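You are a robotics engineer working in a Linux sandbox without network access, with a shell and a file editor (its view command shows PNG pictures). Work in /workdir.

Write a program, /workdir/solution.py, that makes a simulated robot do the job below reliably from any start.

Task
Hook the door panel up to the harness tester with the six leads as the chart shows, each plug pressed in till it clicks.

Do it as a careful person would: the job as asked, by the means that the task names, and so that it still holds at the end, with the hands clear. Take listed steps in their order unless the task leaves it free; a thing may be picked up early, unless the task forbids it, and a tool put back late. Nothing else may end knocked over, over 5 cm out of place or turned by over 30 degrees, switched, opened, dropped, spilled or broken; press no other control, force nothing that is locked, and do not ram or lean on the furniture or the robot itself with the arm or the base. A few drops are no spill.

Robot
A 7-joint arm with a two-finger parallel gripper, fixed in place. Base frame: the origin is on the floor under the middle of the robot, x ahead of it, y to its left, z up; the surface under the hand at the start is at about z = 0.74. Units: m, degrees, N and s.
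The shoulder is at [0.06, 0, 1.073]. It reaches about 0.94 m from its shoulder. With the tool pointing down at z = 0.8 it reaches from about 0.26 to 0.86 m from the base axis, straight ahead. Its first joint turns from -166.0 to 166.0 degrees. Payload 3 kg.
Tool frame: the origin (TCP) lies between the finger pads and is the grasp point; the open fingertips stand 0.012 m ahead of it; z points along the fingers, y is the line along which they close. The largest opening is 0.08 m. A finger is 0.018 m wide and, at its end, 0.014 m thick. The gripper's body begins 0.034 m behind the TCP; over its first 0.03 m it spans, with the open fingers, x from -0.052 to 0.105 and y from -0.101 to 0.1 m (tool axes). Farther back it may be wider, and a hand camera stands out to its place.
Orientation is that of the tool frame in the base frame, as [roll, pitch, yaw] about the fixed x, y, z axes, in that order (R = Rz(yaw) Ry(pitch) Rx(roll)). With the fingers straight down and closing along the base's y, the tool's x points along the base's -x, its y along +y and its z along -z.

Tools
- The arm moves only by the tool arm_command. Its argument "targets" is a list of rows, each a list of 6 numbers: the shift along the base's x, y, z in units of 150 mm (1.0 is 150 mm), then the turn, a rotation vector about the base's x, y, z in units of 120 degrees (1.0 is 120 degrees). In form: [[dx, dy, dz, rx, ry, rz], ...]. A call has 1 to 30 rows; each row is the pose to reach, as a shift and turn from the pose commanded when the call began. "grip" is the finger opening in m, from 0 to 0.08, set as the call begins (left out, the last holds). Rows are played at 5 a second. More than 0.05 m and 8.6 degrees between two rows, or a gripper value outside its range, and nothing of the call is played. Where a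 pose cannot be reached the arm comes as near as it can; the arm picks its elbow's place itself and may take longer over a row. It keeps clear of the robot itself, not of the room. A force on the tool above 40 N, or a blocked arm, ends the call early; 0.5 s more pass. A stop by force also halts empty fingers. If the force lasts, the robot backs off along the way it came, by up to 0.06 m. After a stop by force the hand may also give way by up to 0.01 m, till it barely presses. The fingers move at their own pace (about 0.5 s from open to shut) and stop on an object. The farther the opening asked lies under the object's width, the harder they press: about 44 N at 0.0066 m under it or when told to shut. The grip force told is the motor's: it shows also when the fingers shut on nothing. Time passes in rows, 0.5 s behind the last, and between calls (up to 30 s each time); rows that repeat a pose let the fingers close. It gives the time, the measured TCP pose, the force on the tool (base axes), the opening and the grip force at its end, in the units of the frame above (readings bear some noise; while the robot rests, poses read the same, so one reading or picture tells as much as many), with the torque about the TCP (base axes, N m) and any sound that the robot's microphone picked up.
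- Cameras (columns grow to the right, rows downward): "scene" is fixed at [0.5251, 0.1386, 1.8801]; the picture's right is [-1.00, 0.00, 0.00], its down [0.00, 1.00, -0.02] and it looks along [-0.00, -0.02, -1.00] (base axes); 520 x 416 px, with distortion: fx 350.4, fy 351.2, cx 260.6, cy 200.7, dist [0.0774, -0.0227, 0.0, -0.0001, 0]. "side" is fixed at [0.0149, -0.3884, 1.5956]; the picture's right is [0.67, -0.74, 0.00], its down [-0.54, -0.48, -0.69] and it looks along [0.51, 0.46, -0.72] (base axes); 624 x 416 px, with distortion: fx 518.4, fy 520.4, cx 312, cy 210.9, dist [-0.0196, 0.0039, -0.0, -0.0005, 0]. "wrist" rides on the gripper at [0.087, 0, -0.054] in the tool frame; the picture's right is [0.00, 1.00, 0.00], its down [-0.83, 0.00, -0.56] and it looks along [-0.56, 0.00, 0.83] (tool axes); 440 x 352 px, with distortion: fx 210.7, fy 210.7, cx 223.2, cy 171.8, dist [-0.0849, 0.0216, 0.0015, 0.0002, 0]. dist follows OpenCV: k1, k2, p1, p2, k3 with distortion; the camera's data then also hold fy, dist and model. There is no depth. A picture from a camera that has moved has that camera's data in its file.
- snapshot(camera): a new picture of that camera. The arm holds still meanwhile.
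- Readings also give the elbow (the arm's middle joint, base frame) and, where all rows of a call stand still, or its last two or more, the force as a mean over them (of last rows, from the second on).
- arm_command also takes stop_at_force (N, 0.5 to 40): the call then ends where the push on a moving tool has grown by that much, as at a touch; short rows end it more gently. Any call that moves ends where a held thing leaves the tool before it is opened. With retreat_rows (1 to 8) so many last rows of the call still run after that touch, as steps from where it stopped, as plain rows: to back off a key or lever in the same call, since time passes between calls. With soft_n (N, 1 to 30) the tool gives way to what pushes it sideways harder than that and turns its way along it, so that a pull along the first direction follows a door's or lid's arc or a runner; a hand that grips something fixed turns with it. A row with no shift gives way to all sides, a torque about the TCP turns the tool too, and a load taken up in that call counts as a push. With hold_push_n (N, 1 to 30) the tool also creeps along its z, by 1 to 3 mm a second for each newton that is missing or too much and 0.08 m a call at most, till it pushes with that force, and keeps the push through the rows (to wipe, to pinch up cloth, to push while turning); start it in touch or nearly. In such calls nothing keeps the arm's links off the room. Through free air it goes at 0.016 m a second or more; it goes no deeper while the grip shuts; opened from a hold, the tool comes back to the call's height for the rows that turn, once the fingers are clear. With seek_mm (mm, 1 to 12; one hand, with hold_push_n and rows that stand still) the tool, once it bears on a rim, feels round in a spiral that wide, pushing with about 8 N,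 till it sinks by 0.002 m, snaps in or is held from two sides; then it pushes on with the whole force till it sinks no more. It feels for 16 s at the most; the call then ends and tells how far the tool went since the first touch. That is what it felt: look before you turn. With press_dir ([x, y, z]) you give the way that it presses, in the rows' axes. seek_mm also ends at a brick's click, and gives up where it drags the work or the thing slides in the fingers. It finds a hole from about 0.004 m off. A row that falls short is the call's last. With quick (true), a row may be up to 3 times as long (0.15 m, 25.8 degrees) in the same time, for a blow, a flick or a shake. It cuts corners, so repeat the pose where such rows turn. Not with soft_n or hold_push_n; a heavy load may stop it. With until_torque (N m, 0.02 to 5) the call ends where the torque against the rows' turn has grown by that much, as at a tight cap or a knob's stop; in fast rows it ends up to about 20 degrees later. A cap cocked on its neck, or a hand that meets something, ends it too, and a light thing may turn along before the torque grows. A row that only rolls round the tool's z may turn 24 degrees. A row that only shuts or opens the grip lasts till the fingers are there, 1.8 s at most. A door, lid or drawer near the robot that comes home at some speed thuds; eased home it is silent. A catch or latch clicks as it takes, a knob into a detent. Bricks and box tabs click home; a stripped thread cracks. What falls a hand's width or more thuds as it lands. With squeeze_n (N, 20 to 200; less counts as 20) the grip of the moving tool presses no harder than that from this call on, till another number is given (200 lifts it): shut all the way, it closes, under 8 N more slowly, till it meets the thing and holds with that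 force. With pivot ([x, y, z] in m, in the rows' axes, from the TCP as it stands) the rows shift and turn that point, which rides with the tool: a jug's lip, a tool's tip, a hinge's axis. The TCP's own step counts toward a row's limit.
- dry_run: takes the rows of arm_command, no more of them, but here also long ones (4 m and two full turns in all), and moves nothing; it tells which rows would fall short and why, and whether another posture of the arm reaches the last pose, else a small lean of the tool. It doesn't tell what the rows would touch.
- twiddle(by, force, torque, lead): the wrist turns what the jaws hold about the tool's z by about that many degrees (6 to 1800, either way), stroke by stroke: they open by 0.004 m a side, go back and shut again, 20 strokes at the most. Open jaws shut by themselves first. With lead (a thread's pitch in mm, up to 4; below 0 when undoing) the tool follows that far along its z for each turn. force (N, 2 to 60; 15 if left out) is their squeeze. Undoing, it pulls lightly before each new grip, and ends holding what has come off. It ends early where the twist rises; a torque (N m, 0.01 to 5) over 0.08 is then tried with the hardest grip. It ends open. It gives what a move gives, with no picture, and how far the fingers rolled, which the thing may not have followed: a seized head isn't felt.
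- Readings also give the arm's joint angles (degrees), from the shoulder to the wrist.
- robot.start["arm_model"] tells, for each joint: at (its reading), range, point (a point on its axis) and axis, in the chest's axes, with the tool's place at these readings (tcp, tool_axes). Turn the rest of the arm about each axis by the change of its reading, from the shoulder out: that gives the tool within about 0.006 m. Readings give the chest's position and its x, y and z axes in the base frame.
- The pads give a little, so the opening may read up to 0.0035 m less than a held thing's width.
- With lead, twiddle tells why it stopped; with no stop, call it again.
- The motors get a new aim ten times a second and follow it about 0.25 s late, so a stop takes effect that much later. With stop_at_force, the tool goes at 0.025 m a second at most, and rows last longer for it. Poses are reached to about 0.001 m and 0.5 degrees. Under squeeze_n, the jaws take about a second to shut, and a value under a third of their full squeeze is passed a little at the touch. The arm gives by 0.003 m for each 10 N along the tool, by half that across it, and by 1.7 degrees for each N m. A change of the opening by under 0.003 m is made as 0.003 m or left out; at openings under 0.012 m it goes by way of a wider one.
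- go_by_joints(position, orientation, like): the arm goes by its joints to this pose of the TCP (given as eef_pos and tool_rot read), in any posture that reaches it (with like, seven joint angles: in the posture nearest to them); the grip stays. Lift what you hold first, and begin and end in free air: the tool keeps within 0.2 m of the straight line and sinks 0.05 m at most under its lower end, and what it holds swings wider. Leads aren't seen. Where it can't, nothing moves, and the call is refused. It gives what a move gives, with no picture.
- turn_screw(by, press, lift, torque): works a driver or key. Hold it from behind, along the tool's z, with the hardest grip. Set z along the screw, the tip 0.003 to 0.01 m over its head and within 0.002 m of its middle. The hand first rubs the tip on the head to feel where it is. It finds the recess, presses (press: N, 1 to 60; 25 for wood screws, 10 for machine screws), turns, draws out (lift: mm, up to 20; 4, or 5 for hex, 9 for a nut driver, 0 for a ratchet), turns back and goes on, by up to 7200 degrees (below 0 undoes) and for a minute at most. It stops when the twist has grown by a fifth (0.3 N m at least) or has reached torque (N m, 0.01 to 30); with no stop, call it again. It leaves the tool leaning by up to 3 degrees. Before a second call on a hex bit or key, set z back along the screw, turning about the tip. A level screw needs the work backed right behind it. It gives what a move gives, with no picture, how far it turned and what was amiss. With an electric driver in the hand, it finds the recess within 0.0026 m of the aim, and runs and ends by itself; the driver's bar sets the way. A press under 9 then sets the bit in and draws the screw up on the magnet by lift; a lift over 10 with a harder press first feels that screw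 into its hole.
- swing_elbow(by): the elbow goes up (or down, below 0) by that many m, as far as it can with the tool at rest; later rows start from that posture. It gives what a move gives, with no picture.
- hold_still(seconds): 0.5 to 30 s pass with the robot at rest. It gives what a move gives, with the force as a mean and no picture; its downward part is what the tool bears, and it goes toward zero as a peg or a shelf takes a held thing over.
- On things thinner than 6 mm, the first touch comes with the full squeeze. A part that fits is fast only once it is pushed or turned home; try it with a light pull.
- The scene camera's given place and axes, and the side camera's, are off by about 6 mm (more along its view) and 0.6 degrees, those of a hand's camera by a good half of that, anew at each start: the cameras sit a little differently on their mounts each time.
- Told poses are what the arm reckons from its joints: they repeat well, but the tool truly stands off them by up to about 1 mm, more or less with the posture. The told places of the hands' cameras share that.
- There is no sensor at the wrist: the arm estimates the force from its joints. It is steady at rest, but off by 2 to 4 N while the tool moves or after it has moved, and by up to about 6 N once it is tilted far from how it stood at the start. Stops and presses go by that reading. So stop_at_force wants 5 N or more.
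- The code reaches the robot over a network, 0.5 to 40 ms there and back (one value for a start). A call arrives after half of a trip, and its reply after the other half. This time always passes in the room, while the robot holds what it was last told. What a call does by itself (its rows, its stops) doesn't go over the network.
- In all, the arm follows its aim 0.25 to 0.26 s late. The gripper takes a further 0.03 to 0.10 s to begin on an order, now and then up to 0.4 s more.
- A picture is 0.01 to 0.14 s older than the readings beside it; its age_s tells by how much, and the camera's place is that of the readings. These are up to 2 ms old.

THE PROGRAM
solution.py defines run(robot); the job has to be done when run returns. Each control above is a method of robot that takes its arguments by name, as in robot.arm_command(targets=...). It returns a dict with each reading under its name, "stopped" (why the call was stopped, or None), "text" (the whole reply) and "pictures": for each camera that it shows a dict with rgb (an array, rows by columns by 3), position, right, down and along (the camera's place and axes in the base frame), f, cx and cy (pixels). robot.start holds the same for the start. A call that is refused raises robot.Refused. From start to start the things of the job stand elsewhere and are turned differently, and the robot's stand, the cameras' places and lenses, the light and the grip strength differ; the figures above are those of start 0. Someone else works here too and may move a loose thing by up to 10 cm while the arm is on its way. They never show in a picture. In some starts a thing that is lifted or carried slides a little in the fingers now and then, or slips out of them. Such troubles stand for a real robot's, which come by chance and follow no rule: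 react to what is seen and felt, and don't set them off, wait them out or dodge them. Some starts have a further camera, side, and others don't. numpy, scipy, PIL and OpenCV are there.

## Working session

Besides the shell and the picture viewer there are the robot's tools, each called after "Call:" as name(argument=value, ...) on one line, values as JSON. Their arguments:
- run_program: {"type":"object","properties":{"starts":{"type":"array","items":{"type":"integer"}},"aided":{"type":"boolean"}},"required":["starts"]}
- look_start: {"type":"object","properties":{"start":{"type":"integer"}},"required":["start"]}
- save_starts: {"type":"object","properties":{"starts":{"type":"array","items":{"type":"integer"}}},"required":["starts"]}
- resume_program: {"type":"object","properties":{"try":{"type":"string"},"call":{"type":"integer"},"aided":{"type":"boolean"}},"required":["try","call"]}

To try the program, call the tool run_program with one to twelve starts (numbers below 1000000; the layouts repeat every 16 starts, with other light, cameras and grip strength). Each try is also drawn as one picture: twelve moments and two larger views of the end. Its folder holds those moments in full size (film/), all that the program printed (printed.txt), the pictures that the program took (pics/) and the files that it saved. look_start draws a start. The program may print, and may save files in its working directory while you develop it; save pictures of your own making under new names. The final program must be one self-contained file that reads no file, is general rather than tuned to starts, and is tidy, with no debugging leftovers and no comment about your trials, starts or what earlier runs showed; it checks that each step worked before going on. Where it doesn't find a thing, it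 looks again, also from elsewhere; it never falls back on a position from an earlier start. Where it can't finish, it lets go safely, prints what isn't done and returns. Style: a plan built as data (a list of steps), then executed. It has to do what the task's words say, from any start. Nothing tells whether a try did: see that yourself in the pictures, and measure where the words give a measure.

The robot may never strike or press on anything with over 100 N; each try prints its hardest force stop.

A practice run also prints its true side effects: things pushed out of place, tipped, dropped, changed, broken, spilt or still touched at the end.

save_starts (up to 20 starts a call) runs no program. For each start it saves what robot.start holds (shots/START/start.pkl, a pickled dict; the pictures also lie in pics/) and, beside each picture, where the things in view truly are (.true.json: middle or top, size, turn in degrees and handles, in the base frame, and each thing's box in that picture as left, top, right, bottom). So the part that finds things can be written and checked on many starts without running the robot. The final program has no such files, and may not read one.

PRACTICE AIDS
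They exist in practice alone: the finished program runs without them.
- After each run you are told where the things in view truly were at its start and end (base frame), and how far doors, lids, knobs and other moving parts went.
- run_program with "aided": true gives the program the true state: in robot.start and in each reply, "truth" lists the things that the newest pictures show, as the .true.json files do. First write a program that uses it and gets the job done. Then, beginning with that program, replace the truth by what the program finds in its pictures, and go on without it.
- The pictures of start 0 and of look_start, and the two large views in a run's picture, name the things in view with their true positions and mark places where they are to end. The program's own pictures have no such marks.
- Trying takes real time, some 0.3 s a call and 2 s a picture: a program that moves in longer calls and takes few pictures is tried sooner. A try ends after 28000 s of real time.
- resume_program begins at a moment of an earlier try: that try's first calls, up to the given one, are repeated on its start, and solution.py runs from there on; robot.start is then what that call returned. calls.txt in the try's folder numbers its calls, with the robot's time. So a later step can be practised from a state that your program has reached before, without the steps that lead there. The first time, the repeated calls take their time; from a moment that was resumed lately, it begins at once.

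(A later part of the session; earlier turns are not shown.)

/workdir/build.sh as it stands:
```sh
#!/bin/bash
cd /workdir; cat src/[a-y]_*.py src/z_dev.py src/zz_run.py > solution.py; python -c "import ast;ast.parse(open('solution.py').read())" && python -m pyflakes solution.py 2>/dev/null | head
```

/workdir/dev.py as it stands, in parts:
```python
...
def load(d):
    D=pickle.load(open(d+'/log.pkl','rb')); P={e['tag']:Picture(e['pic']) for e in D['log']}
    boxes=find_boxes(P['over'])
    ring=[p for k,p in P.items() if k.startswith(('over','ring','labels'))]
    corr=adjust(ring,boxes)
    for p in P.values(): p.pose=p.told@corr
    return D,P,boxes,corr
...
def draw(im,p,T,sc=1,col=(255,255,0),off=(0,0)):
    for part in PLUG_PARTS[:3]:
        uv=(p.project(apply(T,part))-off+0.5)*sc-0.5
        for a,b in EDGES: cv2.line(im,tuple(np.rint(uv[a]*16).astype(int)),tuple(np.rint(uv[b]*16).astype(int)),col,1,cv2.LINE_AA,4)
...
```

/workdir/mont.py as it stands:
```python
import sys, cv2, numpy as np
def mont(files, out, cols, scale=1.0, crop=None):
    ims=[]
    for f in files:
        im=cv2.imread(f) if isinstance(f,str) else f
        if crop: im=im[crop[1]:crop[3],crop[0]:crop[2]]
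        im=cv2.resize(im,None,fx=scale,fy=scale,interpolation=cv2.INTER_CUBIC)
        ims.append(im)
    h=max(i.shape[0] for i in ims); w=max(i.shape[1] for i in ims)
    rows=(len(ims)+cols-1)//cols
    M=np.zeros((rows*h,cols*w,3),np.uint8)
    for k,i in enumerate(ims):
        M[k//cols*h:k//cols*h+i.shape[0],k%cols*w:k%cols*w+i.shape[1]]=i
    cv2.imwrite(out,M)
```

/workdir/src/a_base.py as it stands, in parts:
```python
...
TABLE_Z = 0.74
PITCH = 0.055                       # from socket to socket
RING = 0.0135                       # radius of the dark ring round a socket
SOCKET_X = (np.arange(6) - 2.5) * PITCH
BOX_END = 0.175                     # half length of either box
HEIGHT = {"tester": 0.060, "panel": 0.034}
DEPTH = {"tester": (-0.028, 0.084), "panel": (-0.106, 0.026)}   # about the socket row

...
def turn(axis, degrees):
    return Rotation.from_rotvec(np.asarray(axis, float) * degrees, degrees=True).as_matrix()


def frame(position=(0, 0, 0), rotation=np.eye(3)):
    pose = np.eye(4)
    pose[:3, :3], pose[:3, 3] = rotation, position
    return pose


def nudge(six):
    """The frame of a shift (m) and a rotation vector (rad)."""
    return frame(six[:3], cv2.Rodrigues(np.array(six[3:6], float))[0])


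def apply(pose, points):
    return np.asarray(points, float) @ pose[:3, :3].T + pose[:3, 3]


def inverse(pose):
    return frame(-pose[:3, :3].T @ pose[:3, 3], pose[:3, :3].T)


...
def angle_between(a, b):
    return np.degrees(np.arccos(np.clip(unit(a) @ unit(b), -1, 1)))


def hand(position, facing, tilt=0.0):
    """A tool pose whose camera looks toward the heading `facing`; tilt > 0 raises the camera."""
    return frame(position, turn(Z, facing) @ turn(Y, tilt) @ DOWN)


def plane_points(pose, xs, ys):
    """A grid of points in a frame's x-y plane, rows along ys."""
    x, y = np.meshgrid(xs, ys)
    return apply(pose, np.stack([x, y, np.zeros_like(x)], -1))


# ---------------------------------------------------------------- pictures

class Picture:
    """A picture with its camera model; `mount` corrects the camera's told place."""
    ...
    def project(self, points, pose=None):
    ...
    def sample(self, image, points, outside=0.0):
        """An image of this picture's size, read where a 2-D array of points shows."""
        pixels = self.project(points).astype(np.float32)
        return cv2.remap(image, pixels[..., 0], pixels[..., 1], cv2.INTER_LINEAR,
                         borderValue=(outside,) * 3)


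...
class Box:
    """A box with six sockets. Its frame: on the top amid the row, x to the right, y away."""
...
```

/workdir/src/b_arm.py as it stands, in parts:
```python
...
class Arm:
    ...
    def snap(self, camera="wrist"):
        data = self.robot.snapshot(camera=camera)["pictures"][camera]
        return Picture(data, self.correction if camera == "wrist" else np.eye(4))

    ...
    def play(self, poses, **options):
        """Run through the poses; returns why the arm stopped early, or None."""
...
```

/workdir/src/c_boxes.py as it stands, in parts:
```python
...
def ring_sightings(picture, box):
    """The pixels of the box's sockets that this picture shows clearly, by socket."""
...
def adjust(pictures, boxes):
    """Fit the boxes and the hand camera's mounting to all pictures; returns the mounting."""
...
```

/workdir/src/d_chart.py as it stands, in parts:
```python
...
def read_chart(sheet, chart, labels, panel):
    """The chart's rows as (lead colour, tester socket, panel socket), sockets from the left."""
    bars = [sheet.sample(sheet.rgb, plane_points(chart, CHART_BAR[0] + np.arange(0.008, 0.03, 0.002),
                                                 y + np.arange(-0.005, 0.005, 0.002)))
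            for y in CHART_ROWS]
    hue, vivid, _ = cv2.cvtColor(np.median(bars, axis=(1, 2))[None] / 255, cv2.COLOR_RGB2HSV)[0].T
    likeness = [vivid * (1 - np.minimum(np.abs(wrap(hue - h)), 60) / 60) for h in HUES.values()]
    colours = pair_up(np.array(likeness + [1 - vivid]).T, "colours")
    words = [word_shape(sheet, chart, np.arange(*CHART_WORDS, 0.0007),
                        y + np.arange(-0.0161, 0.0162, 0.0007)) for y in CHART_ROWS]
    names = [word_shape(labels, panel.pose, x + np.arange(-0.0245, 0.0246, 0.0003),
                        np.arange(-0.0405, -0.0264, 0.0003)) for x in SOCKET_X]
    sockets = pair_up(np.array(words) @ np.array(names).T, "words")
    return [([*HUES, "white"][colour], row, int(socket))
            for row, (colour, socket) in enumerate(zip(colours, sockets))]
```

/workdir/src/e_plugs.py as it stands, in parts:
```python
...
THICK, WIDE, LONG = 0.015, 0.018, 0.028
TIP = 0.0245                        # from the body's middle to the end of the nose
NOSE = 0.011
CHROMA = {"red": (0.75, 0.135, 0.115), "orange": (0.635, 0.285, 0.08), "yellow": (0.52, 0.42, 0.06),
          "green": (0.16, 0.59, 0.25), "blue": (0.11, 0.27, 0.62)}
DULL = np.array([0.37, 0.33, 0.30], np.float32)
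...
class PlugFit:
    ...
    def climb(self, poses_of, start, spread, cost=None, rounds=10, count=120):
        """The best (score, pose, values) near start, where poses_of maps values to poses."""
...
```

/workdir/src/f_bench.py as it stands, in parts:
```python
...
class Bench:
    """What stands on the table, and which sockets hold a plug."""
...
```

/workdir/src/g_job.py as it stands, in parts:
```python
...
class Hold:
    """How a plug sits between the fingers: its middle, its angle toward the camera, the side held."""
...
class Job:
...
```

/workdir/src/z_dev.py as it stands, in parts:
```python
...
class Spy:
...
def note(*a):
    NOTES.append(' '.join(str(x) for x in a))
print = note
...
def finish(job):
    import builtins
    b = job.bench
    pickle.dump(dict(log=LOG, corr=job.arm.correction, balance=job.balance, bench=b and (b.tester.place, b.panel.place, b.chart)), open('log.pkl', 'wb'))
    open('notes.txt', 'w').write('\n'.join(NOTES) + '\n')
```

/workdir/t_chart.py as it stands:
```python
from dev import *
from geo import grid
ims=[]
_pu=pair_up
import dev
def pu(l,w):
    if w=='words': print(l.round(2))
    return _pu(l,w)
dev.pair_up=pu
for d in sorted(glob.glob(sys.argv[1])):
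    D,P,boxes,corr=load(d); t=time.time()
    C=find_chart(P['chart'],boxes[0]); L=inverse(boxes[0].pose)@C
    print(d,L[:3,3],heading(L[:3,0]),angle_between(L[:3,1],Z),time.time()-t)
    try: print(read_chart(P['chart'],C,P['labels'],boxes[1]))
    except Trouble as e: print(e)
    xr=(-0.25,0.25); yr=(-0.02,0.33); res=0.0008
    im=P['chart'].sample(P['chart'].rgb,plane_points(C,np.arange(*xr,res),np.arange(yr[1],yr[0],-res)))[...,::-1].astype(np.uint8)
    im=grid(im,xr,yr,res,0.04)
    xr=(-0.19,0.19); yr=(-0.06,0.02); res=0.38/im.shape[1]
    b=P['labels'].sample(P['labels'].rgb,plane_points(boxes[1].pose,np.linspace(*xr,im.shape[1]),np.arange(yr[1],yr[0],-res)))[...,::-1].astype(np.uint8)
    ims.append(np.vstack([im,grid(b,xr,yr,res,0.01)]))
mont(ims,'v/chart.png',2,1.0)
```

View /workdir/v/show.png

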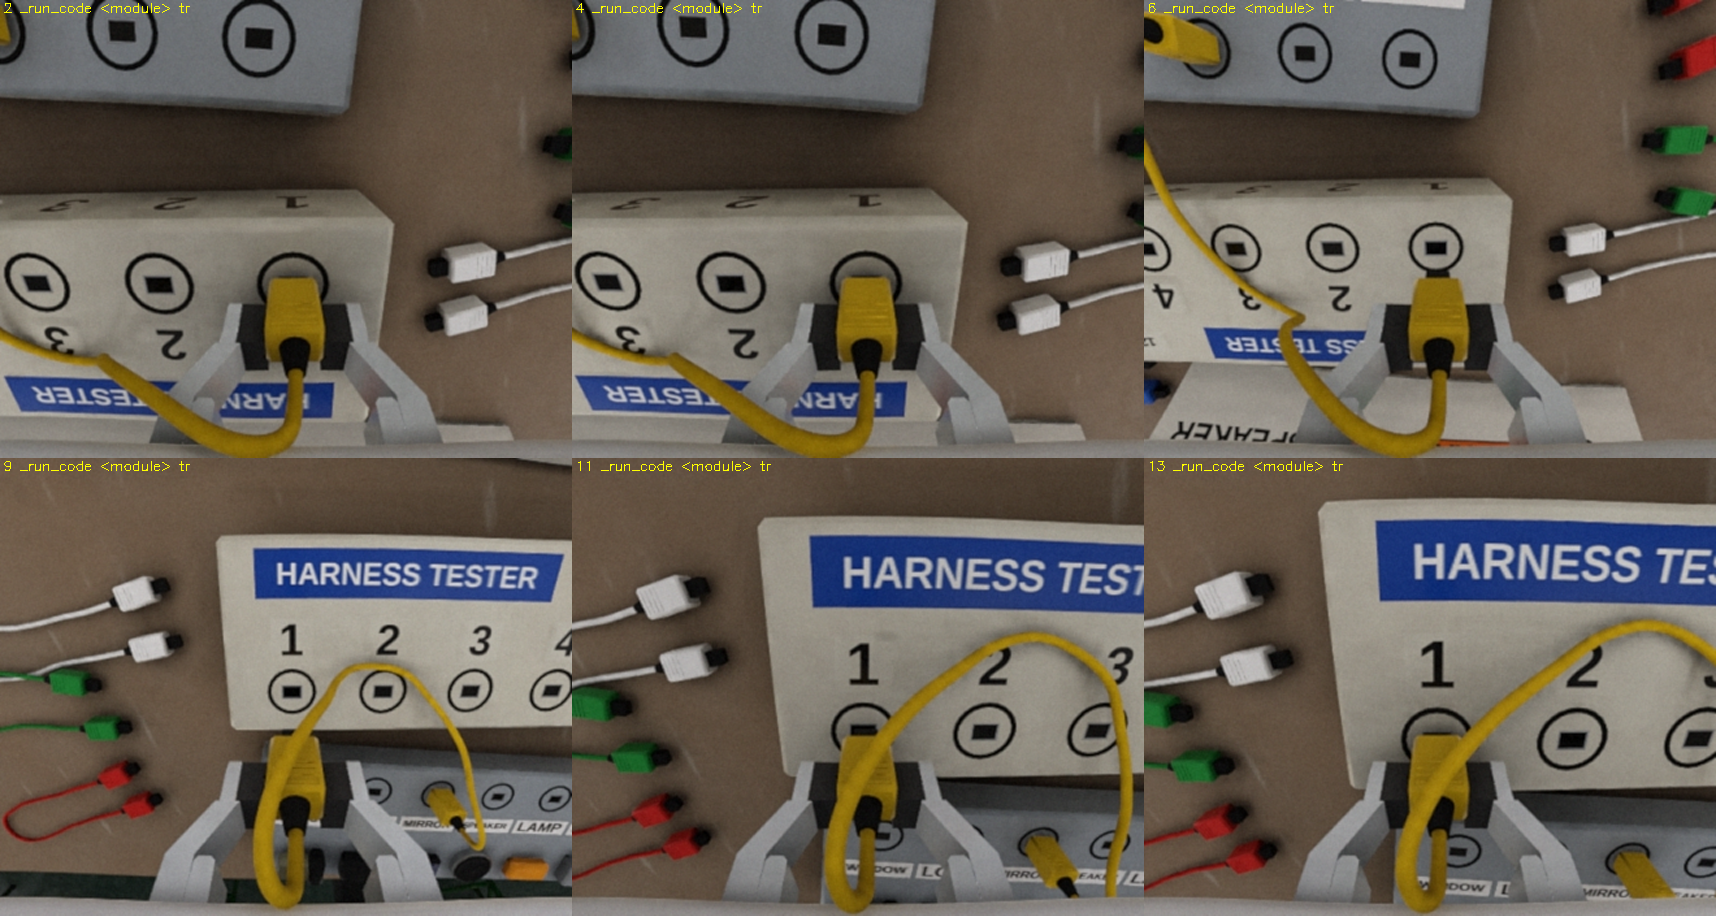

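```bash
cd /workdir && cat > src/zz_run.py <<'E'
def restore(job, rundir):
    D = pickle.load(open('/workdir/runs/%s/log.pkl' % rundir, 'rb'))
    job.arm.correction, job.balance = D['corr'], D['balance']
    job.bench = Bench(Box('tester', *D['bench'][0]), Box('panel', *D['bench'][1]), D['bench'][2])
def tr(job):
    job.arm.snap()
    note(np.round(job.arm.position, 4), job.arm.state['tool_rot'], job.arm.state['contact_force'], job.arm.state['torque'], job.arm.state['clock'], [(t['centre'], t['yaw'], t['tilt']) for t in job.robot.truth if t['name'] == 'yellow plug'][-1:])
def run(robot):
    spy = Spy(robot)
    job = spy.job = Job(spy)
    try:
        restore(job, '011_start10')
        T = job.bench.tester
        job.hold = Hold(4.0e-3 + 0.005 * np.sin(np.radians(14)), 12.5e-3 - 0.005 * np.cos(np.radians(14)), -14, True)
        job.arm.play([job.arm.pose] * 10, hold_push_n=20, soft_n=1, press_dir=[0, 0, -1]); tr(job)
        job.arm.play([job.arm.pose] * 10, hold_push_n=25, soft_n=1, press_dir=[0, 0, -1]); tr(job)
        P = job.arm.pose; piv = apply(job.hold.pose, Z * (TIP - 0.005))
        for a in (4, -8):
            P = job.arm.pose
            job.arm.play([P @ frame(piv) @ frame(rotation=turn(Y, a * s)) @ frame(-piv) for s in np.linspace(0, 1, 8)], hold_push_n=25, press_dir=[0, 0, -1]); tr(job)
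    except Exception:
        note(traceback.format_exc()[-600:])
    finish(job)
E
./build.sh
```

```text
(no output)
```

Call:
resume_program(try="012_start10", call=76, aided=true)

```text
start 10: the program ran to its end; ended at 149 s after 8 calls; force stops 0; side effects: hk yellow lead b is still touched; hk yellow lead is still touched; picture: runs/014_start10/film.png
truly, at the start (base frame, m): red lead middle [0.503, 0.445, 0.743]; red plug middle [0.527, 0.335, 0.747], turned -123.0 degrees; red plug middle [0.564, 0.351, 0.747], turned -28.0 degrees; green lead middle [0.632, 0.469, 0.744]; green plug middle [0.613, 0.349, 0.747], turned 99.0 degrees; green plug middle [0.656, 0.37, 0.748], turned -99.0 degrees; white lead middle [0.688, 0.402, 0.743]; white plug middle [0.687, 0.291, 0.747], turned -89.0 degrees; white plug middle [0.728, 0.296, 0.747], turned -87.0 degrees; yellow lead middle [0.502, -0.318, 0.744]; yellow plug middle [0.464, -0.211, 0.747], turned 64.0 degrees; yellow plug middle [0.504, -0.208, 0.747], turned -75.0 degrees; orange lead middle [0.541, -0.339, 0.744]; orange plug middle [0.556, -0.227, 0.747], turned 119.0 degrees; orange plug middle [0.594, -0.24, 0.747], turned 166.0 degrees; blue lead middle [0.828, -0.219, 0.743]
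truly, at the end (base frame, m): red lead middle [0.503, 0.445, 0.743]; red plug middle [0.527, 0.335, 0.747], turned -123.0 degrees; red plug middle [0.564, 0.351, 0.747], turned -28.0 degrees; green lead middle [0.631, 0.468, 0.744]; green plug middle [0.613, 0.349, 0.747], turned 99.0 degrees; green plug middle [0.656, 0.369, 0.748], turned -98.0 degrees; white lead middle [0.688, 0.402, 0.743]; white plug middle [0.687, 0.291, 0.747], turned -76.0 degrees; white plug middle [0.728, 0.296, 0.747], turned -99.0 degrees; yellow lead middle [0.653, 0.094, 0.824]; yellow plug middle [0.562, 0.062, 0.783], turned -5.0 degrees; yellow plug middle [0.668, 0.186, 0.809], turned 179.0 degrees; orange lead middle [0.453, -0.267, 0.743]; orange plug middle [0.543, -0.213, 0.747], turned -149.0 degrees; orange plug middle [0.565, -0.237, 0.747], turned 23.0 degrees; blue lead middle [0.828, -0.219, 0.743]
```

```bash
cd /workdir && cat runs/014_start10/notes.txt
```

```text
call 1 F [-0.3  1.4 19.8] None {}
[0.677  0.1863 0.823 ] [179.9, -15.2, 179.7] [-0.3, 1.4, 19.8] [-0.17, -0.07, -0.13] 142.1 [([0.669, 0.186, 0.813], 180.0, 4)]
call 3 F [-0.2  2.1 25.5] None {}
[0.677  0.1861 0.8229] [179.8, -15.2, 179.8] [-0.2, 2.1, 25.5] [-0.14, 0.01, -0.12] 144.7 [([0.669, 0.186, 0.813], 180.0, 4)]
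call 5 F [-6.6  0.4 27.4] None {}
[0.6773 0.1861 0.8223] [-179.8, -18.8, 179.7] [-6.6, 0.4, 27.4] [-0.26, -0.41, -0.05] 146.8 [([0.67, 0.186, 0.813], 180.0, 5)]
call 7 F [ 1.   1.4 23.5] None {'heard': 'snap'}
[0.675  0.1858 0.8185] [180.0, -11.9, 179.3] [1.0, 1.4, 23.5] [-0.35, 0.28, -0.16] 148.9 [([0.668, 0.186, 0.809], 179.0, 1)]
```

```bash
cd /workdir && cat > t_pitch.py <<'E'
from dev import *
def fitp(pictures, boxes, corr):
    seen = [(picture, which, ring_sightings(picture, box)) for picture in pictures for which, box in enumerate(boxes)]
    seen = [e for e in seen if e[2]]
    spread = np.array([0.004] * 3 + [0.008] * 3)
    def misfit(v):
        s=[apply(Box("", *v[6:10]).pose,np.outer(SOCKET_X*v[14],X)), apply(Box("", *v[10:14]).pose,np.outer(SOCKET_X*v[15],X))]
        errors = [p.project(s[w][list(r)], p.told @ nudge(v[:6])) - list(r.values()) for p, w, r in seen]
        return np.r_[np.concatenate(errors).ravel() / 0.5, v[:6] / spread]
    v0=np.r_[np.zeros(6), boxes[0].place, boxes[1].place,1,1]
    f=least_squares(misfit,v0,loss='soft_l1',x_scale='jac'); v=f.x
    g=least_squares(lambda v:misfit(np.r_[v,1,1]),v0[:14],loss='soft_l1',x_scale='jac')
    print('pitch',v[14:]*PITCH,'z',v[[8,12]],'was',g.x[[8,12]],'rms',np.sqrt(np.mean(f.fun**2))/2,np.sqrt(np.mean(g.fun**2))/2,'mount',v[:6]*1000, 'xy',v[6:8],v[10:12])
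for d in sorted(glob.glob('runs/010*')):
    D,P,boxes,corr=load(d)
    fitp([p for k,p in P.items() if k.startswith(('over','ring','labels'))],boxes,corr)
for d in sorted(glob.glob('runs/011*')):
    D=pickle.load(open(d+'/log.pkl','rb'))
    pics=[Picture(e['pic'],D['corr']) for e in D['log'] if e['kind']=='pic'][:6]
    fitp(pics,(Box('tester',*D['bench'][0]),Box('panel',*D['bench'][1])),D['corr'])
E
python t_pitch.py
```

```text
pitch [0.056  0.0559] z [0.7999 0.7739] was [0.8019 0.7761] rms 0.11820753708868047 0.37212216722730307 mount [-0.5065  2.4633 -2.1022  1.5304 -0.9966 -3.5909] xy [ 0.554  -0.3797] [ 0.4697 -0.306 ]
pitch [0.0562 0.0561] z [0.799  0.7732] was [0.8018 0.7763] rms 0.14735310100795637 0.4690551245203945 mount [-1.0031  1.412  -0.8545  6.1887 -1.7438  2.6929] xy [0.6683 0.0459] [0.5596 0.0337]
pitch [0.0559 0.056 ] z [0.7989 0.7729] was [0.8001 0.7746] rms 0.15170794814783609 0.383644333451206 mount [-3.744   2.219   2.8584 -1.0171  7.1402 -0.438 ] xy [ 0.5073 -0.4742] [ 0.4618 -0.4054]
pitch [0.0562 0.0561] z [0.7995 0.7735] was [0.8023 0.7766] rms 0.15722583709436946 0.48609270394915355 mount [-4.421  -6.5004 -0.2395 -4.1509  3.5815  1.0461] xy [0.3643 0.578 ] [0.3149 0.4984]
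pitch [0.0562 0.0562] z [0.7993 0.773 ] was [0.8018 0.7759] rms 0.11131574064226502 0.47526029506702067 mount [-0.8289 -0.3176 -3.8003 -2.2057  1.6726 -0.3851] xy [0.577  0.1402] [0.4818 0.1481]
pitch [0.056  0.0561] z [0.7992 0.7731] was [0.8014 0.7758] rms 0.09481950655848896 0.43182003442123335 mount [-0.9576  1.0557 -0.5791  4.8465 -1.9302  2.2741] xy [0.6682 0.0459] [0.5597 0.0336]
```

```bash
cd /workdir && sed -i 's/^PITCH = 0.055 /PITCH = 0.056 /' src/a_base.py && cat > t_dim2.py <<'E'
from dev import *
ims=[]
for d in sorted(glob.glob('runs/010*'))[:2]:
    D,P,boxes,corr=load(d)
    print([b.place for b in boxes], list(P))
    for b in boxes:
        for k in [k for k in P if k.startswith(('ring','labels'))][1:5:2]:
            p=P[k]; xs=np.arange(-0.2,0.2,0.0005); ys=np.arange(0.1,-0.12,-0.0005)
            im=p.sample(p.rgb,plane_points(b.pose,xs,ys))[...,::-1].astype(np.uint8).copy()
            n,f=DEPTH[b.name]
            cv2.rectangle(im,(int((-0.178+0.2)/0.0005),int((0.1-f)/0.0005)),(int((0.178+0.2)/0.0005),int((0.1-n)/0.0005)),(0,0,255),1)
            ims.append(im)
mont(ims[:4]+ims[4:8],'v/dim.png',2,1)
E
python t_dim2.py
```

```text
[array([   0.554 ,   -0.3798,    0.7998, -139.0651]), array([   0.4697,   -0.306 ,    0.7737, -132.6773])] ['over', 'ring0', 'ring1', 'ring2', 'ring3', 'labels', 'chart', 'side-1', 'sideb-1', 'sidec-1', 'side1', 'sideb1', 'sidec1']
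[array([  0.6681,   0.0459,   0.7993, -90.1017]), array([  0.5597,   0.0337,   0.7734, -95.0173])] ['over', 'ring0', 'ring1', 'ring2', 'ring3', 'labels', 'chart', 'side-1', 'sideb-1', 'sidec-1', 'side1', 'sideb1', 'sidec1']
```

View /workdir/v/dim.png

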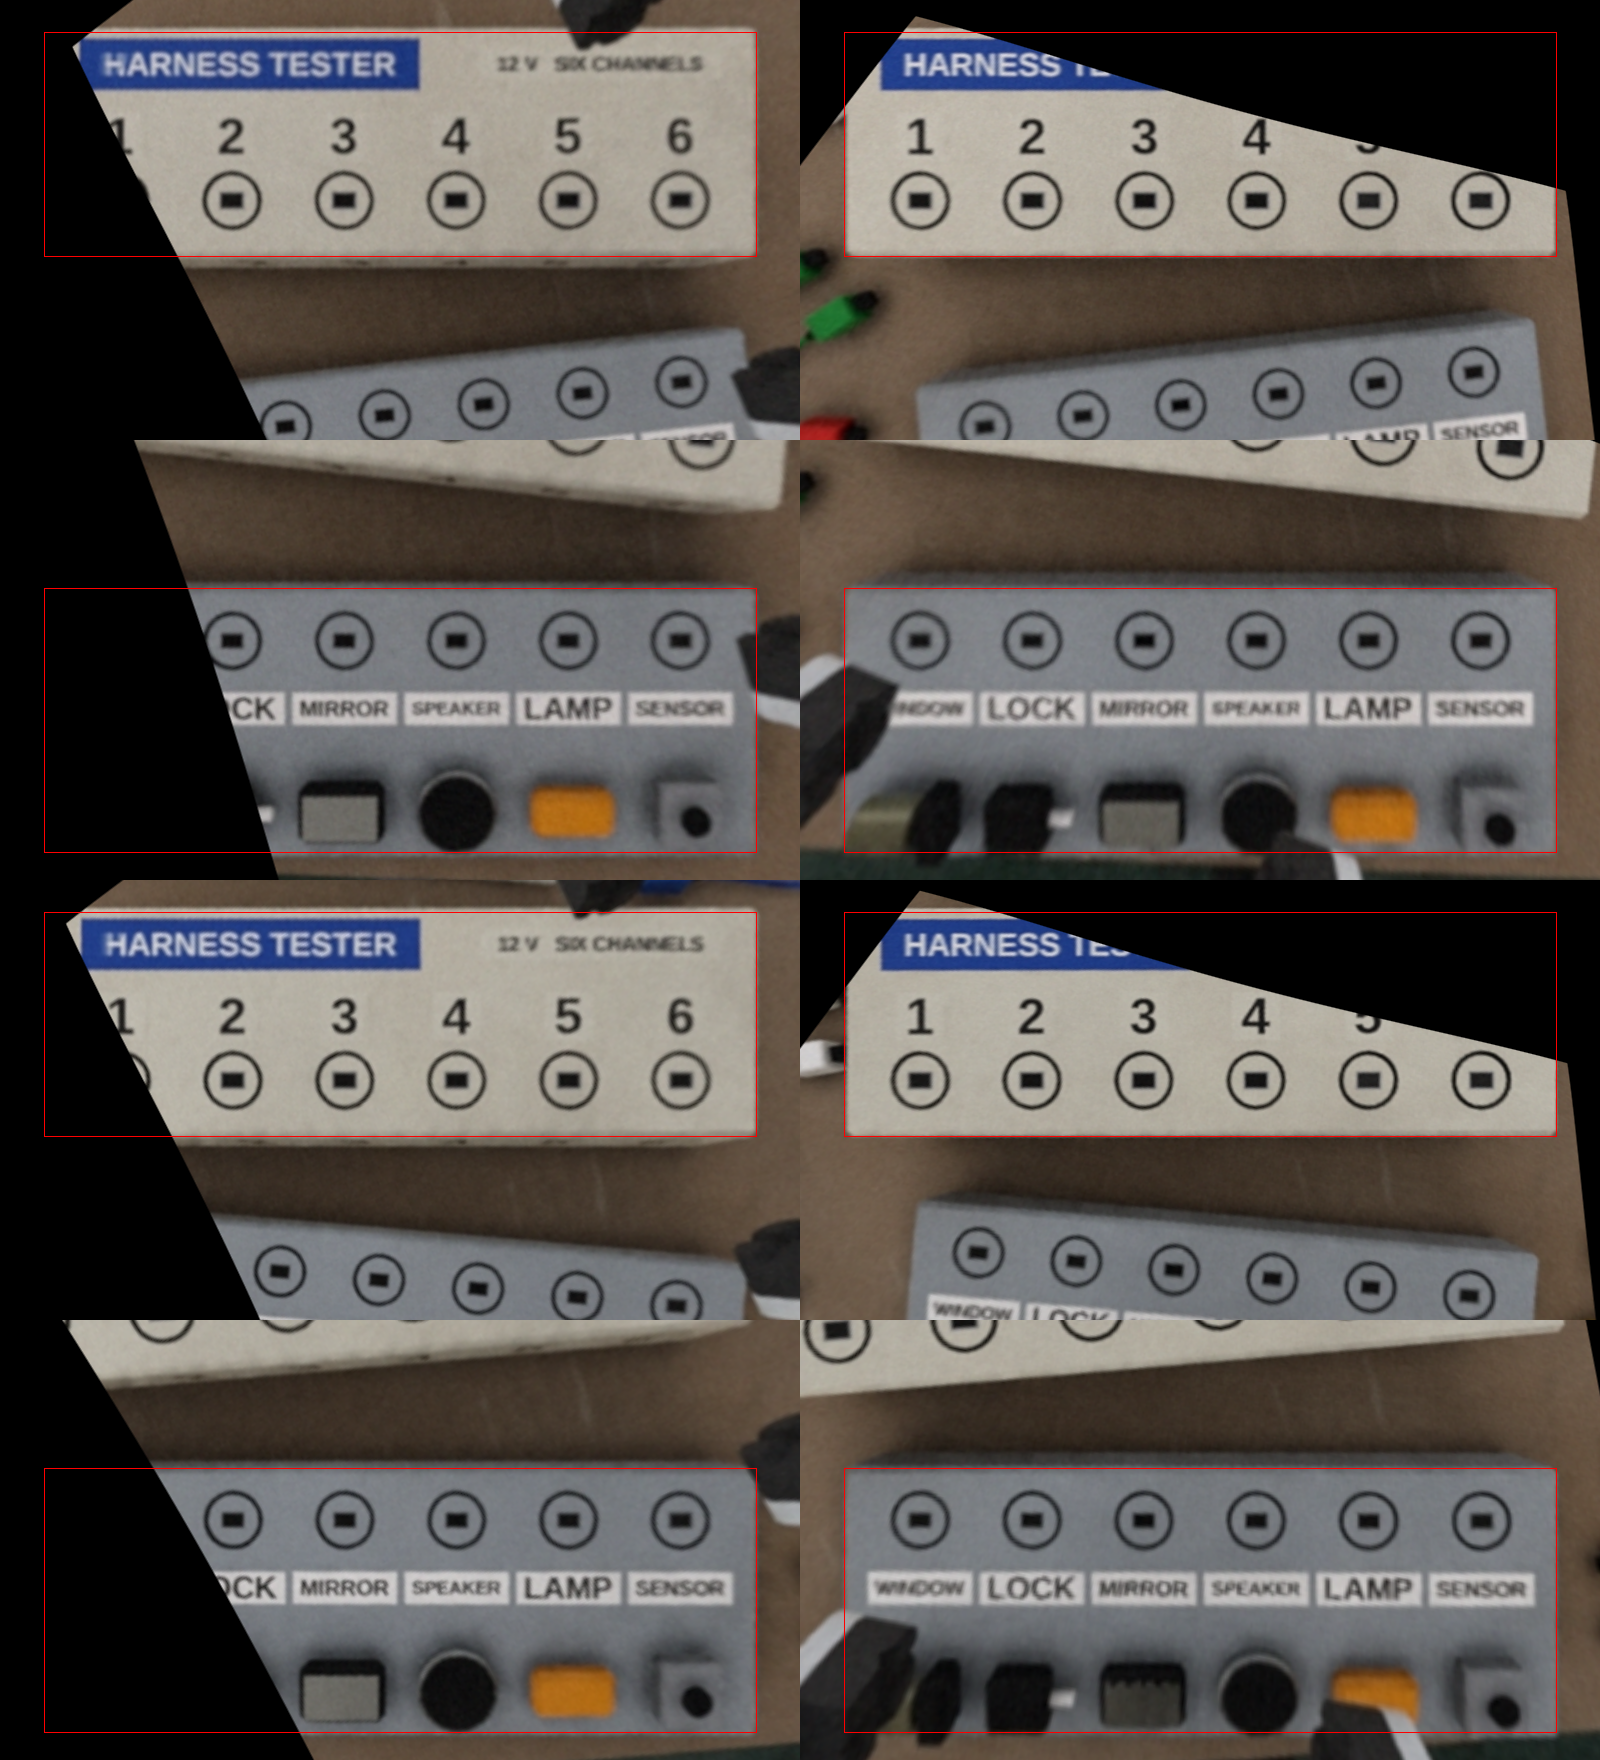

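```bash
cd /workdir && python - <<'E'
import re
s=open('src/a_base.py').read()
s=s.replace('BOX_END = 0.175 ','BOX_END = 0.178 ').replace('(-0.028, 0.084), "panel": (-0.106, 0.026)','(-0.028, 0.086), "panel": (-0.108, 0.026)').replace('RING = 0.0135 ','RING = 0.0145 ')
open('src/a_base.py','w').write(s)
s=open('src/d_chart.py').read()
s=s.replace('np.arange(-0.0245, 0.0246, 0.0003)','np.arange(-0.025, 0.0251, 0.0003)').replace('np.arange(-0.0405, -0.0264, 0.0003)','np.arange(-0.041, -0.0269, 0.0003)')
open('src/d_chart.py','w').write(s)
E
python t_chart.py 2>&1 | tail -12 | cut -c1-200; python t_pitch.py | cut -c1-120
cat > t_hand.py <<'E'
from dev import *
def samples(runs):
    for r in runs:
        D=pickle.load(open('runs/%s/log.pkl'%r,'rb'))
        base=D if not r.startswith(('012','013','014')) else pickle.load(open('runs/011_start10/log.pkl','rb'))
        pics=[Picture(e['pic']) for e in base['log'] if e['kind']=='pic'][:6]
        boxes=(Box('tester',*base['bench'][0]),Box('panel',*base['bench'][1])); corr=adjust(pics,boxes)
        for e in D['log']:
            if e['kind']=='pic' and e['cam']=='wrist' and e['opening']<0.02:
                for t in e['truth']:
                    if t['name'].endswith('plug'):
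                        c=apply(inverse(e['pose']),t['centre'])
                        if np.linalg.norm(c)<0.03: yield r,e,corr,c,t,D
if __name__=='__main__':
    ims=[]
    for r,e,corr,c,t,D in samples(['011_start0','011_start10','013_start10']):
        p=Picture(e['pic'],corr); R=e['pose'][:3,:3]
        A=np.arange(-100,100,0.5); tl=np.array([angle_between(R@turn(Y,a)[:,2],-Z) for a in A])
        guess=np.degrees(np.arctan2(c[0]+0.003,c[2]-0.003))
        cand=[A[i] for i in range(1,len(A)-1) if abs(tl[i]-t['tilt'])<=min(abs(tl[i-1]-t['tilt']),abs(tl[i+1]-t['tilt']))]
        print(r,e['n'],c*1000,t['tilt'],t['yaw'],cand)
        im=cv2.resize(p.rgb[195:305,178:268,::-1].astype(np.uint8),None,fx=4,fy=4,interpolation=cv2.INTER_CUBIC)
        cv2.putText(im,'%s %d'%(r,e['n']),(3,12),0,0.45,(0,255,255),1)
        ims.append(im)
    mont(ims[:15],'v/hand.png',5,1)
E
python t_hand.py
```

```text
Traceback (most recent call last):
  File "/workdir/t_chart.py", line 10, in <module>
    for d in sorted(glob.glob(sys.argv[1])):
                              ~~~~~~~~^^^
IndexError: list index out of range
pitch [0.056  0.0559] z [0.8   0.774] was [0.7999 0.7738] rms 0.11748797809138808 0.11997848131307118 mount [-0.5002  2.
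pitch [0.0561 0.0561] z [0.799  0.7732] was [0.7993 0.7734] rms 0.12807723762285098 0.13612022252514666 mount [-1.0312  
pitch [0.0559 0.056 ] z [0.799 0.773] was [0.7988 0.7729] rms 0.14943194855250605 0.15120579161797576 mount [-3.7477  2.
pitch [0.0562 0.0561] z [0.7996 0.7736] was [0.7999 0.7738] rms 0.15777590571229036 0.16708093393231707 mount [-4.4216 -
pitch [0.0562 0.0562] z [0.7994 0.7731] was [0.7997 0.7735] rms 0.11382611075835848 0.1387831003195075 mount [-0.8254 -0
pitch [0.056  0.0561] z [0.7993 0.7732] was [0.7993 0.7733] rms 0.09347337791422501 0.09570443320764599 mount [-0.9566  
011_start0 34 [ 5.3883 -0.5567 15.84  ] 90 180.0 [np.float64(60.0)]
011_start0 39 [-7.0667  0.0009 19.5124] 16 -89.0 [np.float64(-16.0), np.float64(16.0)]
011_start0 45 [-5.9687  0.1067 18.9521] 1 -7.0 [np.float64(16.5), np.float64(18.5)]
011_start0 61 [-11.2536   1.3458   8.4879] 55 -53.0 [np.float64(-59.5), np.float64(47.5)]
011_start0 66 [2.3151 0.9499 3.8024] 90 -151.0 [np.float64(-90.0), np.float64(90.0)]
011_start0 71 [2.2182 0.9507 3.3039] 90 -175.0 [np.float64(-90.0), np.float64(90.0)]
011_start0 76 [2.0068 0.4342 3.5923] 90 150.0 [np.float64(-90.0), np.float64(90.0)]
011_start0 78 [2.0068 0.4342 3.5923] 90 152.0 [np.float64(-90.0), np.float64(90.0)]
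011_start10 34 [ 5.4498  0.1737 15.1142] 90 1.0 [np.float64(59.5)]
011_start10 39 [-5.1578  0.2261 19.2836] 18 -95.0 [np.float64(-18.0), np.float64(18.0)]
011_start10 45 [-6.0419  0.8067 18.9392] 5 -6.0 [np.float64(7.5), np.float64(17.5)]
011_start10 61 [-8.5726 -0.4336  8.0171] 46 -101.0 [np.float64(-49.0), np.float64(42.5)]
011_start10 67 [ 4.2225  0.     12.8926] 11 90.0 [np.float64(-11.0), np.float64(11.0)]
011_start10 70 [ 4.0493  0.1677 12.5146] 1 179.0 [np.float64(-11.0), np.float64(-9.0)]
011_start10 74 [ 4.9486  0.1845 12.1313] 4 -180.0 [np.float64(-18.0), np.float64(-10.0)]
013_start10 2 [ 5.249  -0.2642 12.1581] 4 180.0 [np.float64(-19.0), np.float64(-11.0)]
013_start10 4 [ 5.0314 -0.0661 11.2308] 5 180.0 [np.float64(-19.5), np.float64(-9.5)]
013_start10 6 [ 5.4223  0.5367 11.6585] 4 180.0 [np.float64(-18.5), np.float64(-10.5)]
013_start10 9 [ 4.6157  0.0819 11.2507] 4 -1.0 [np.float64(-18.0), np.float64(-10.0)]
013_start10 11 [ 5.4408 -0.131  11.6632] 3 0.0 [np.float64(-17.0), np.float64(-11.0)]
013_start10 13 [ 6.0392 -0.3901 11.1335] 6 0.0 [np.float64(-21.0), np.float64(-9.0)]
```

View /workdir/v/hand.png

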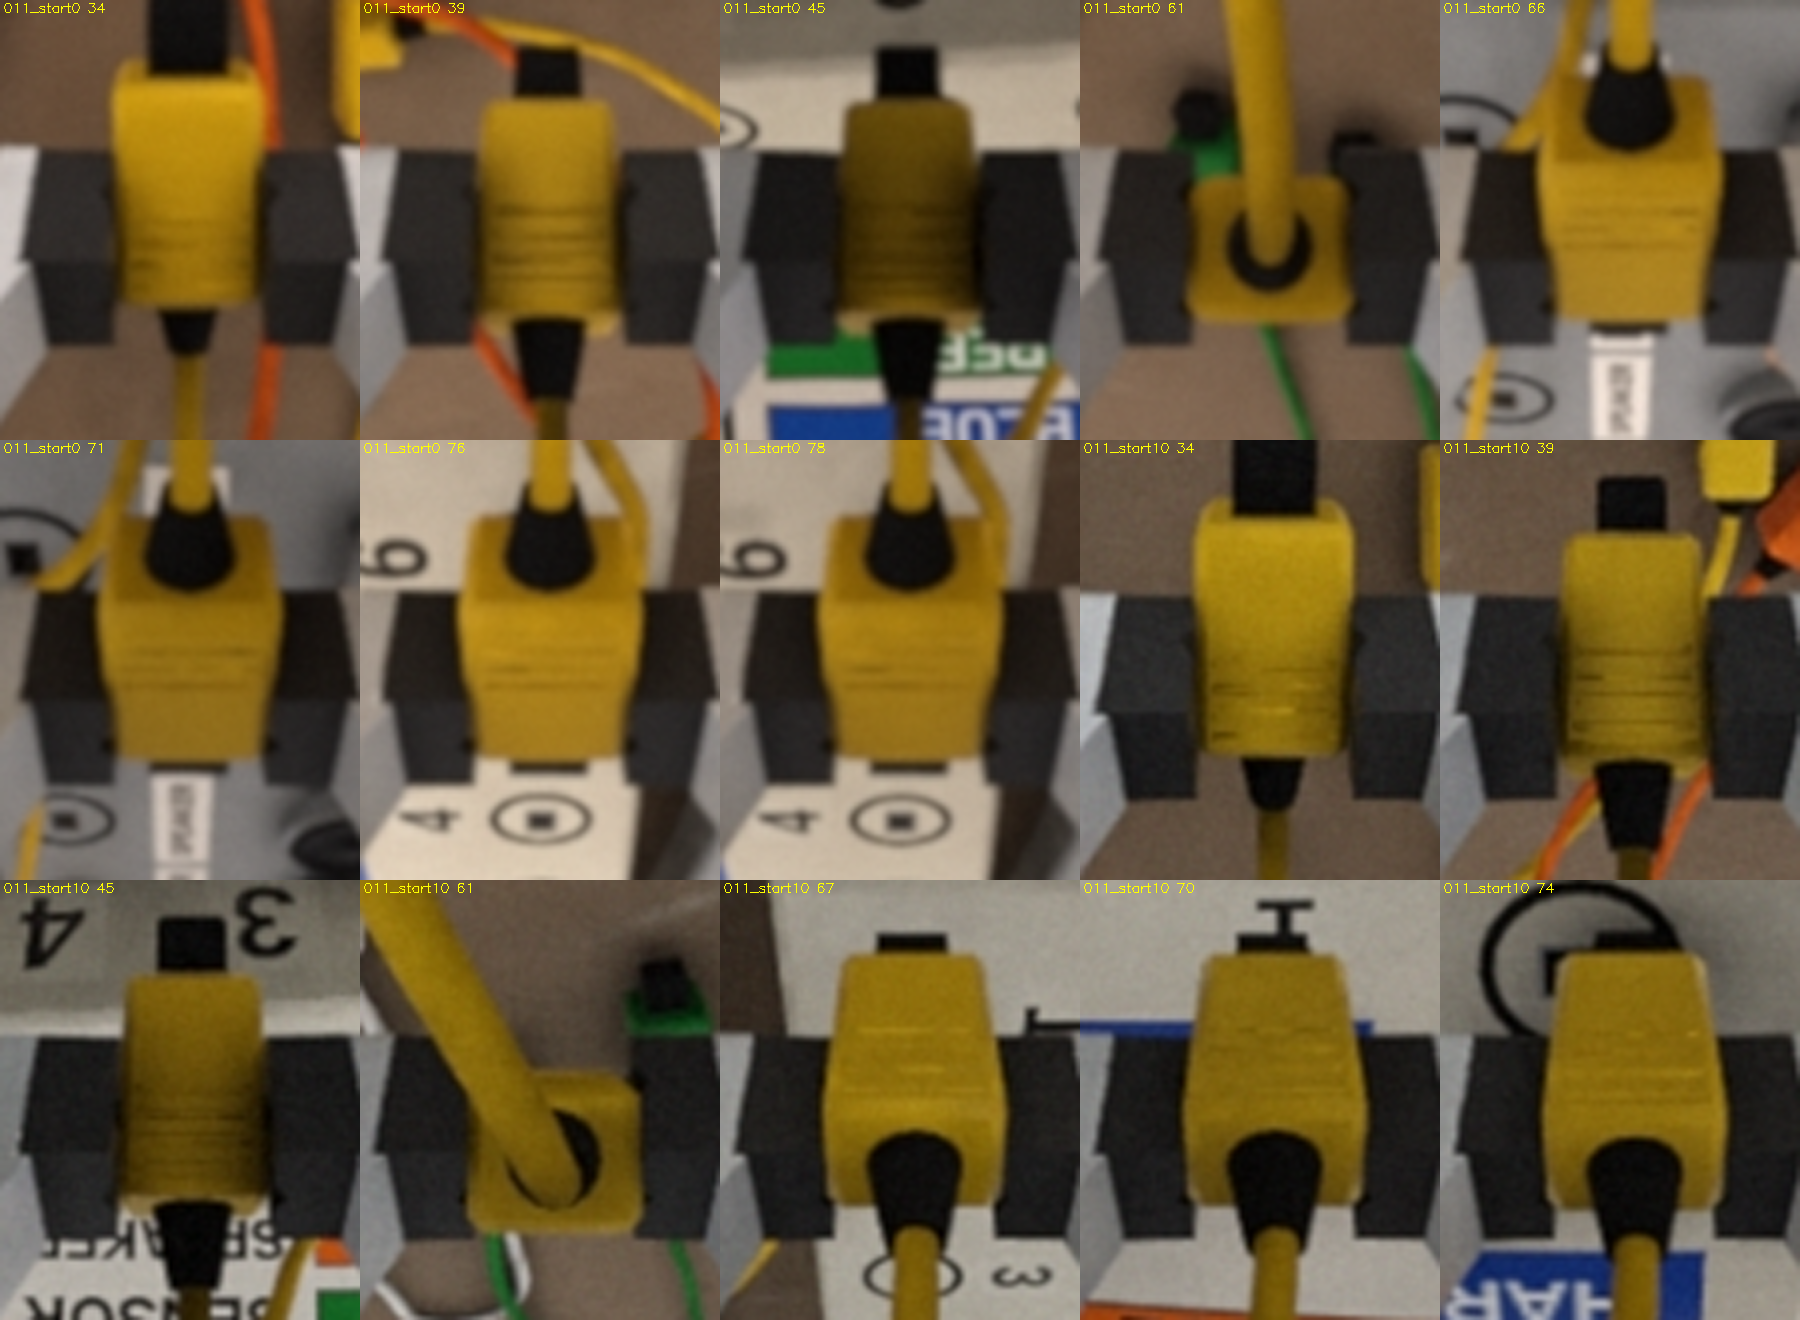

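```bash
cd /workdir && cat > src/e2_hold.py <<'E'


# ---------------------------------------------------------------- the plug in the fingers

class Hold:
    """How a plug sits between the fingers: its middle, its angle toward the camera, the side held."""

    def __init__(self, middle, angle, wide):
        self.middle, self.angle, self.wide = np.array(middle, float), angle, wide

    @property
    def pose(self):
        return frame(self.middle, turn(Y, self.angle) @ turn(Z, 0 if self.wide else 90))

    @property
    def tip(self):
        return apply(self.pose, Z * TIP)

    @property
    def width(self):
        return WIDE if self.wide else THICK


def steps(image):
    """How much an image rises downward and rightward, as a share of its level there."""
    image = cv2.GaussianBlur(np.maximum(image, 0), (0, 0), 0.7)
    level = cv2.dilate(image, np.ones((7, 7))) + 6
    return [cv2.Sobel(image, -1, dx, 1 - dx, ksize=3) / level / 4 for dx in (0, 1)]


def fit_hold(picture, tool, colour, balance, guess, spread):
    """The hold near a guess whose edges best match the picture, as (match from 0 to 1, Hold)."""
    rgb = picture.rgb * np.float32(balance)
    tone = np.float32(CHROMA[colour]) - 1 / 3 if colour in CHROMA else np.full(3, 1 / 3, np.float32)
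    (down, right), (lighter, _) = steps(rgb @ (tone / np.abs(tone).sum())), steps(rgb.mean(2))
    front, side, nose = (THICK / 2, WIDE / 2, 0.0035) if guess.wide else (WIDE / 2, THICK / 2, 0.005)
    front, end = front - 0.0004, LONG / 2 - 0.0004

    def matches(values):
        spin = Rotation.from_rotvec(np.outer(values[:, 3], Y), degrees=True).as_matrix()

        def pixels(x, ys, zs):
            points = np.array([(x, y, z) for y in ys for z in zs])
            return picture.project(apply(tool, points @ spin.transpose(0, 2, 1) + values[:, None, :3]))

        def read(image, spots):
            spots = spots.astype(np.float32)
            return cv2.remap(image, spots[..., 0], spots[..., 1], cv2.INTER_CUBIC).mean(1)

        def lower(a, b):
            return np.where(a[..., 1:] > b[..., 1:], a, b)

        middle, flanks, along = (-0.0008, 0.0008), (0.0025 - side, side - 0.0025), np.linspace(-0.01, 0.01, 5)
        tip, brow = pixels(nose, (-0.002, 0, 0.002), [TIP]), pixels(front, (-0.002, 0, 0.002), [end])
        return np.array([
            -read(lighter, tip) * np.clip((brow - tip)[:, 1, 1] / 2, 0, 1),
            read(down, brow),
            -read(down, lower(pixels(SLEEVE[0], middle, [-LONG / 2]), pixels(front, middle, [-end]))),
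            read(down, pixels(SLEEVE[1], middle, [SLEEVE[2]])),
            -read(down, lower(pixels(front, flanks, [-end]), pixels(-front, flanks, [-end]))),
            read(right, pixels(front - 0.001, [-side], along)),
            -read(right, pixels(front - 0.001, [side], along))])

    start = np.r_[guess.middle, guess.angle]
    spread = np.array([spread[0], 0.0005, spread[0], spread[1]])
    values = climb(lambda v: matches(v).sum(0) - 0.03 * (((v - start) / spread) ** 2).sum(1),
                   start, spread, rounds=9, count=2500, keep=60)
    return matches(values[None]).mean(), Hold(values[:3], values[3], guess.wide)
E
python - <<'E'
s=open('/workdir/src/a_base.py').read()
s=s.replace('''# ---------------------------------------------------------------- pictures
''','''def climb(merit, start, spread, rounds, count, keep):
    """The values near start that have the most merit, by sampling ever closer round the best."""
    random = np.random.default_rng(0)
    mean, shape = np.array(start, float), np.diag(np.square(spread))
    best = mean
    for _ in range(rounds):
        values = random.multivariate_normal(mean, shape, count)
        values[:2] = mean, best
        elite = values[np.argsort(-merit(values))[:keep]]
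        best, shape = elite[0], 0.3 * shape + 0.7 * (elite - mean).T @ (elite - mean) / keep
        mean = elite.mean(0)
    return best


# ---------------------------------------------------------------- pictures
''')
open('/workdir/src/a_base.py','w').write(s)
s=open('/workdir/src/e_plugs.py').read()
s=s.replace('NOSE = 0.011\n','NOSE = 0.011\nSLEEVE = (0.0038, 0.0022, -0.022)   # its radius at the body and at its end, and where it ends\n')
open('/workdir/src/e_plugs.py','w').write(s)
E
mv src/e2_hold.py src/e_z_hold.py
cat > t_hold.py <<'E'
from t_hand import *
from dev import *
src=open('src/e_z_hold.py').read(); exec(src,globals())
TRUE={('011_start0',39):16,('011_start0',45):17,('011_start10',39):18,('011_start10',45):18,('011_start10',67):-11,('011_start10',70):-11,('011_start10',74):-10,('013_start10',2):-11,('013_start10',4):-10,('013_start10',6):-10.5,('013_start10',9):-10,('013_start10',11):-11,('013_start10',13):-9}
ims=[]
for r,e,corr,c,t,D in samples(['011_start0','011_start10','013_start10']):
    if (r,e['n']) not in TRUE: continue
    a=TRUE[r,e['n']]; p=Picture(e['pic'],corr); m=c-turn(Y,a)[:,2]*0.005; true=Hold(m,a,True)
    t0=time.time(); s,h=fit_hold(p,e['pose'],'yellow',D['balance'],Hold(m*(1,0,1)+[0.002,0,-0.002],a-5*np.sign(a),True),(0.003,7))
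    print(r,e['n'],'score %.2f'%s,'err mid',np.round((h.middle-m)*1000,1),'ang %.1f'%(h.angle-a),'tip',np.round((h.tip-true.tip)@turn(Y,a)*1000,1),'%.2fs'%(time.time()-t0))
    im=cv2.resize(p.rgb[195:305,178:268,::-1].astype(np.uint8),None,fx=4,fy=4,interpolation=cv2.INTER_CUBIC)
    draw(im,p,e['pose']@true.pose,4,(0,0,255),off=(178,195)); draw(im,p,e['pose']@h.pose,4,off=(178,195)); ims.append(im)
mont(ims[:10],'v/hand.png',5,1)
E
python t_hold.py
```

```text
011_start0 39 score 0.32 err mid [ 0.4  0.5 -1.2] ang -0.6 tip [ 0.5  0.5 -1. ] 0.10s
011_start0 45 score 0.31 err mid [-0.9 -0.2 -0.5] ang -2.4 tip [-1.7 -0.2 -0.8] 0.11s
011_start10 39 score 0.33 err mid [ 0.5 -0.3 -1.3] ang -1.2 tip [ 0.4 -0.3 -1.1] 0.11s
011_start10 45 score 0.36 err mid [ 0.9 -0.6 -0.6] ang -1.3 tip [ 0.5 -0.6 -0.3] 0.10s
011_start10 67 score 0.37 err mid [0.3 0.3 0.4] ang -2.0 tip [-0.5  0.3  0.3] 0.11s
011_start10 70 score 0.34 err mid [-0.9 -0.1  1. ] ang -1.4 tip [-1.2 -0.1  1.2] 0.11s
011_start10 74 score 0.35 err mid [-0.6 -0.2  0.2] ang -1.6 tip [-1.2 -0.2  0.3] 0.11s
013_start10 2 score 0.30 err mid [-0.9  0.2  0.5] ang -1.3 tip [-1.4  0.2  0.6] 0.10s
013_start10 4 score 0.30 err mid [-0.2 -0.1  0.5] ang -0.4 tip [-0.3 -0.1  0.5] 0.10s
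013_start10 6 score 0.35 err mid [-1.4 -0.5  1. ] ang 0.7 tip [-0.9 -0.5  1.3] 0.11s
013_start10 9 score 0.29 err mid [ 1.4 -0.1  0.7] ang -2.6 tip [ 0.4 -0.1  0.5] 0.10s
013_start10 11 score 0.32 err mid [-0.   0.2  0.3] ang 4.3 tip [1.8 0.2 0.3] 0.10s
013_start10 13 score 0.25 err mid [ 0.7  0.3 -0.3] ang 1.6 tip [ 1.3  0.3 -0.4] 0.10s
```

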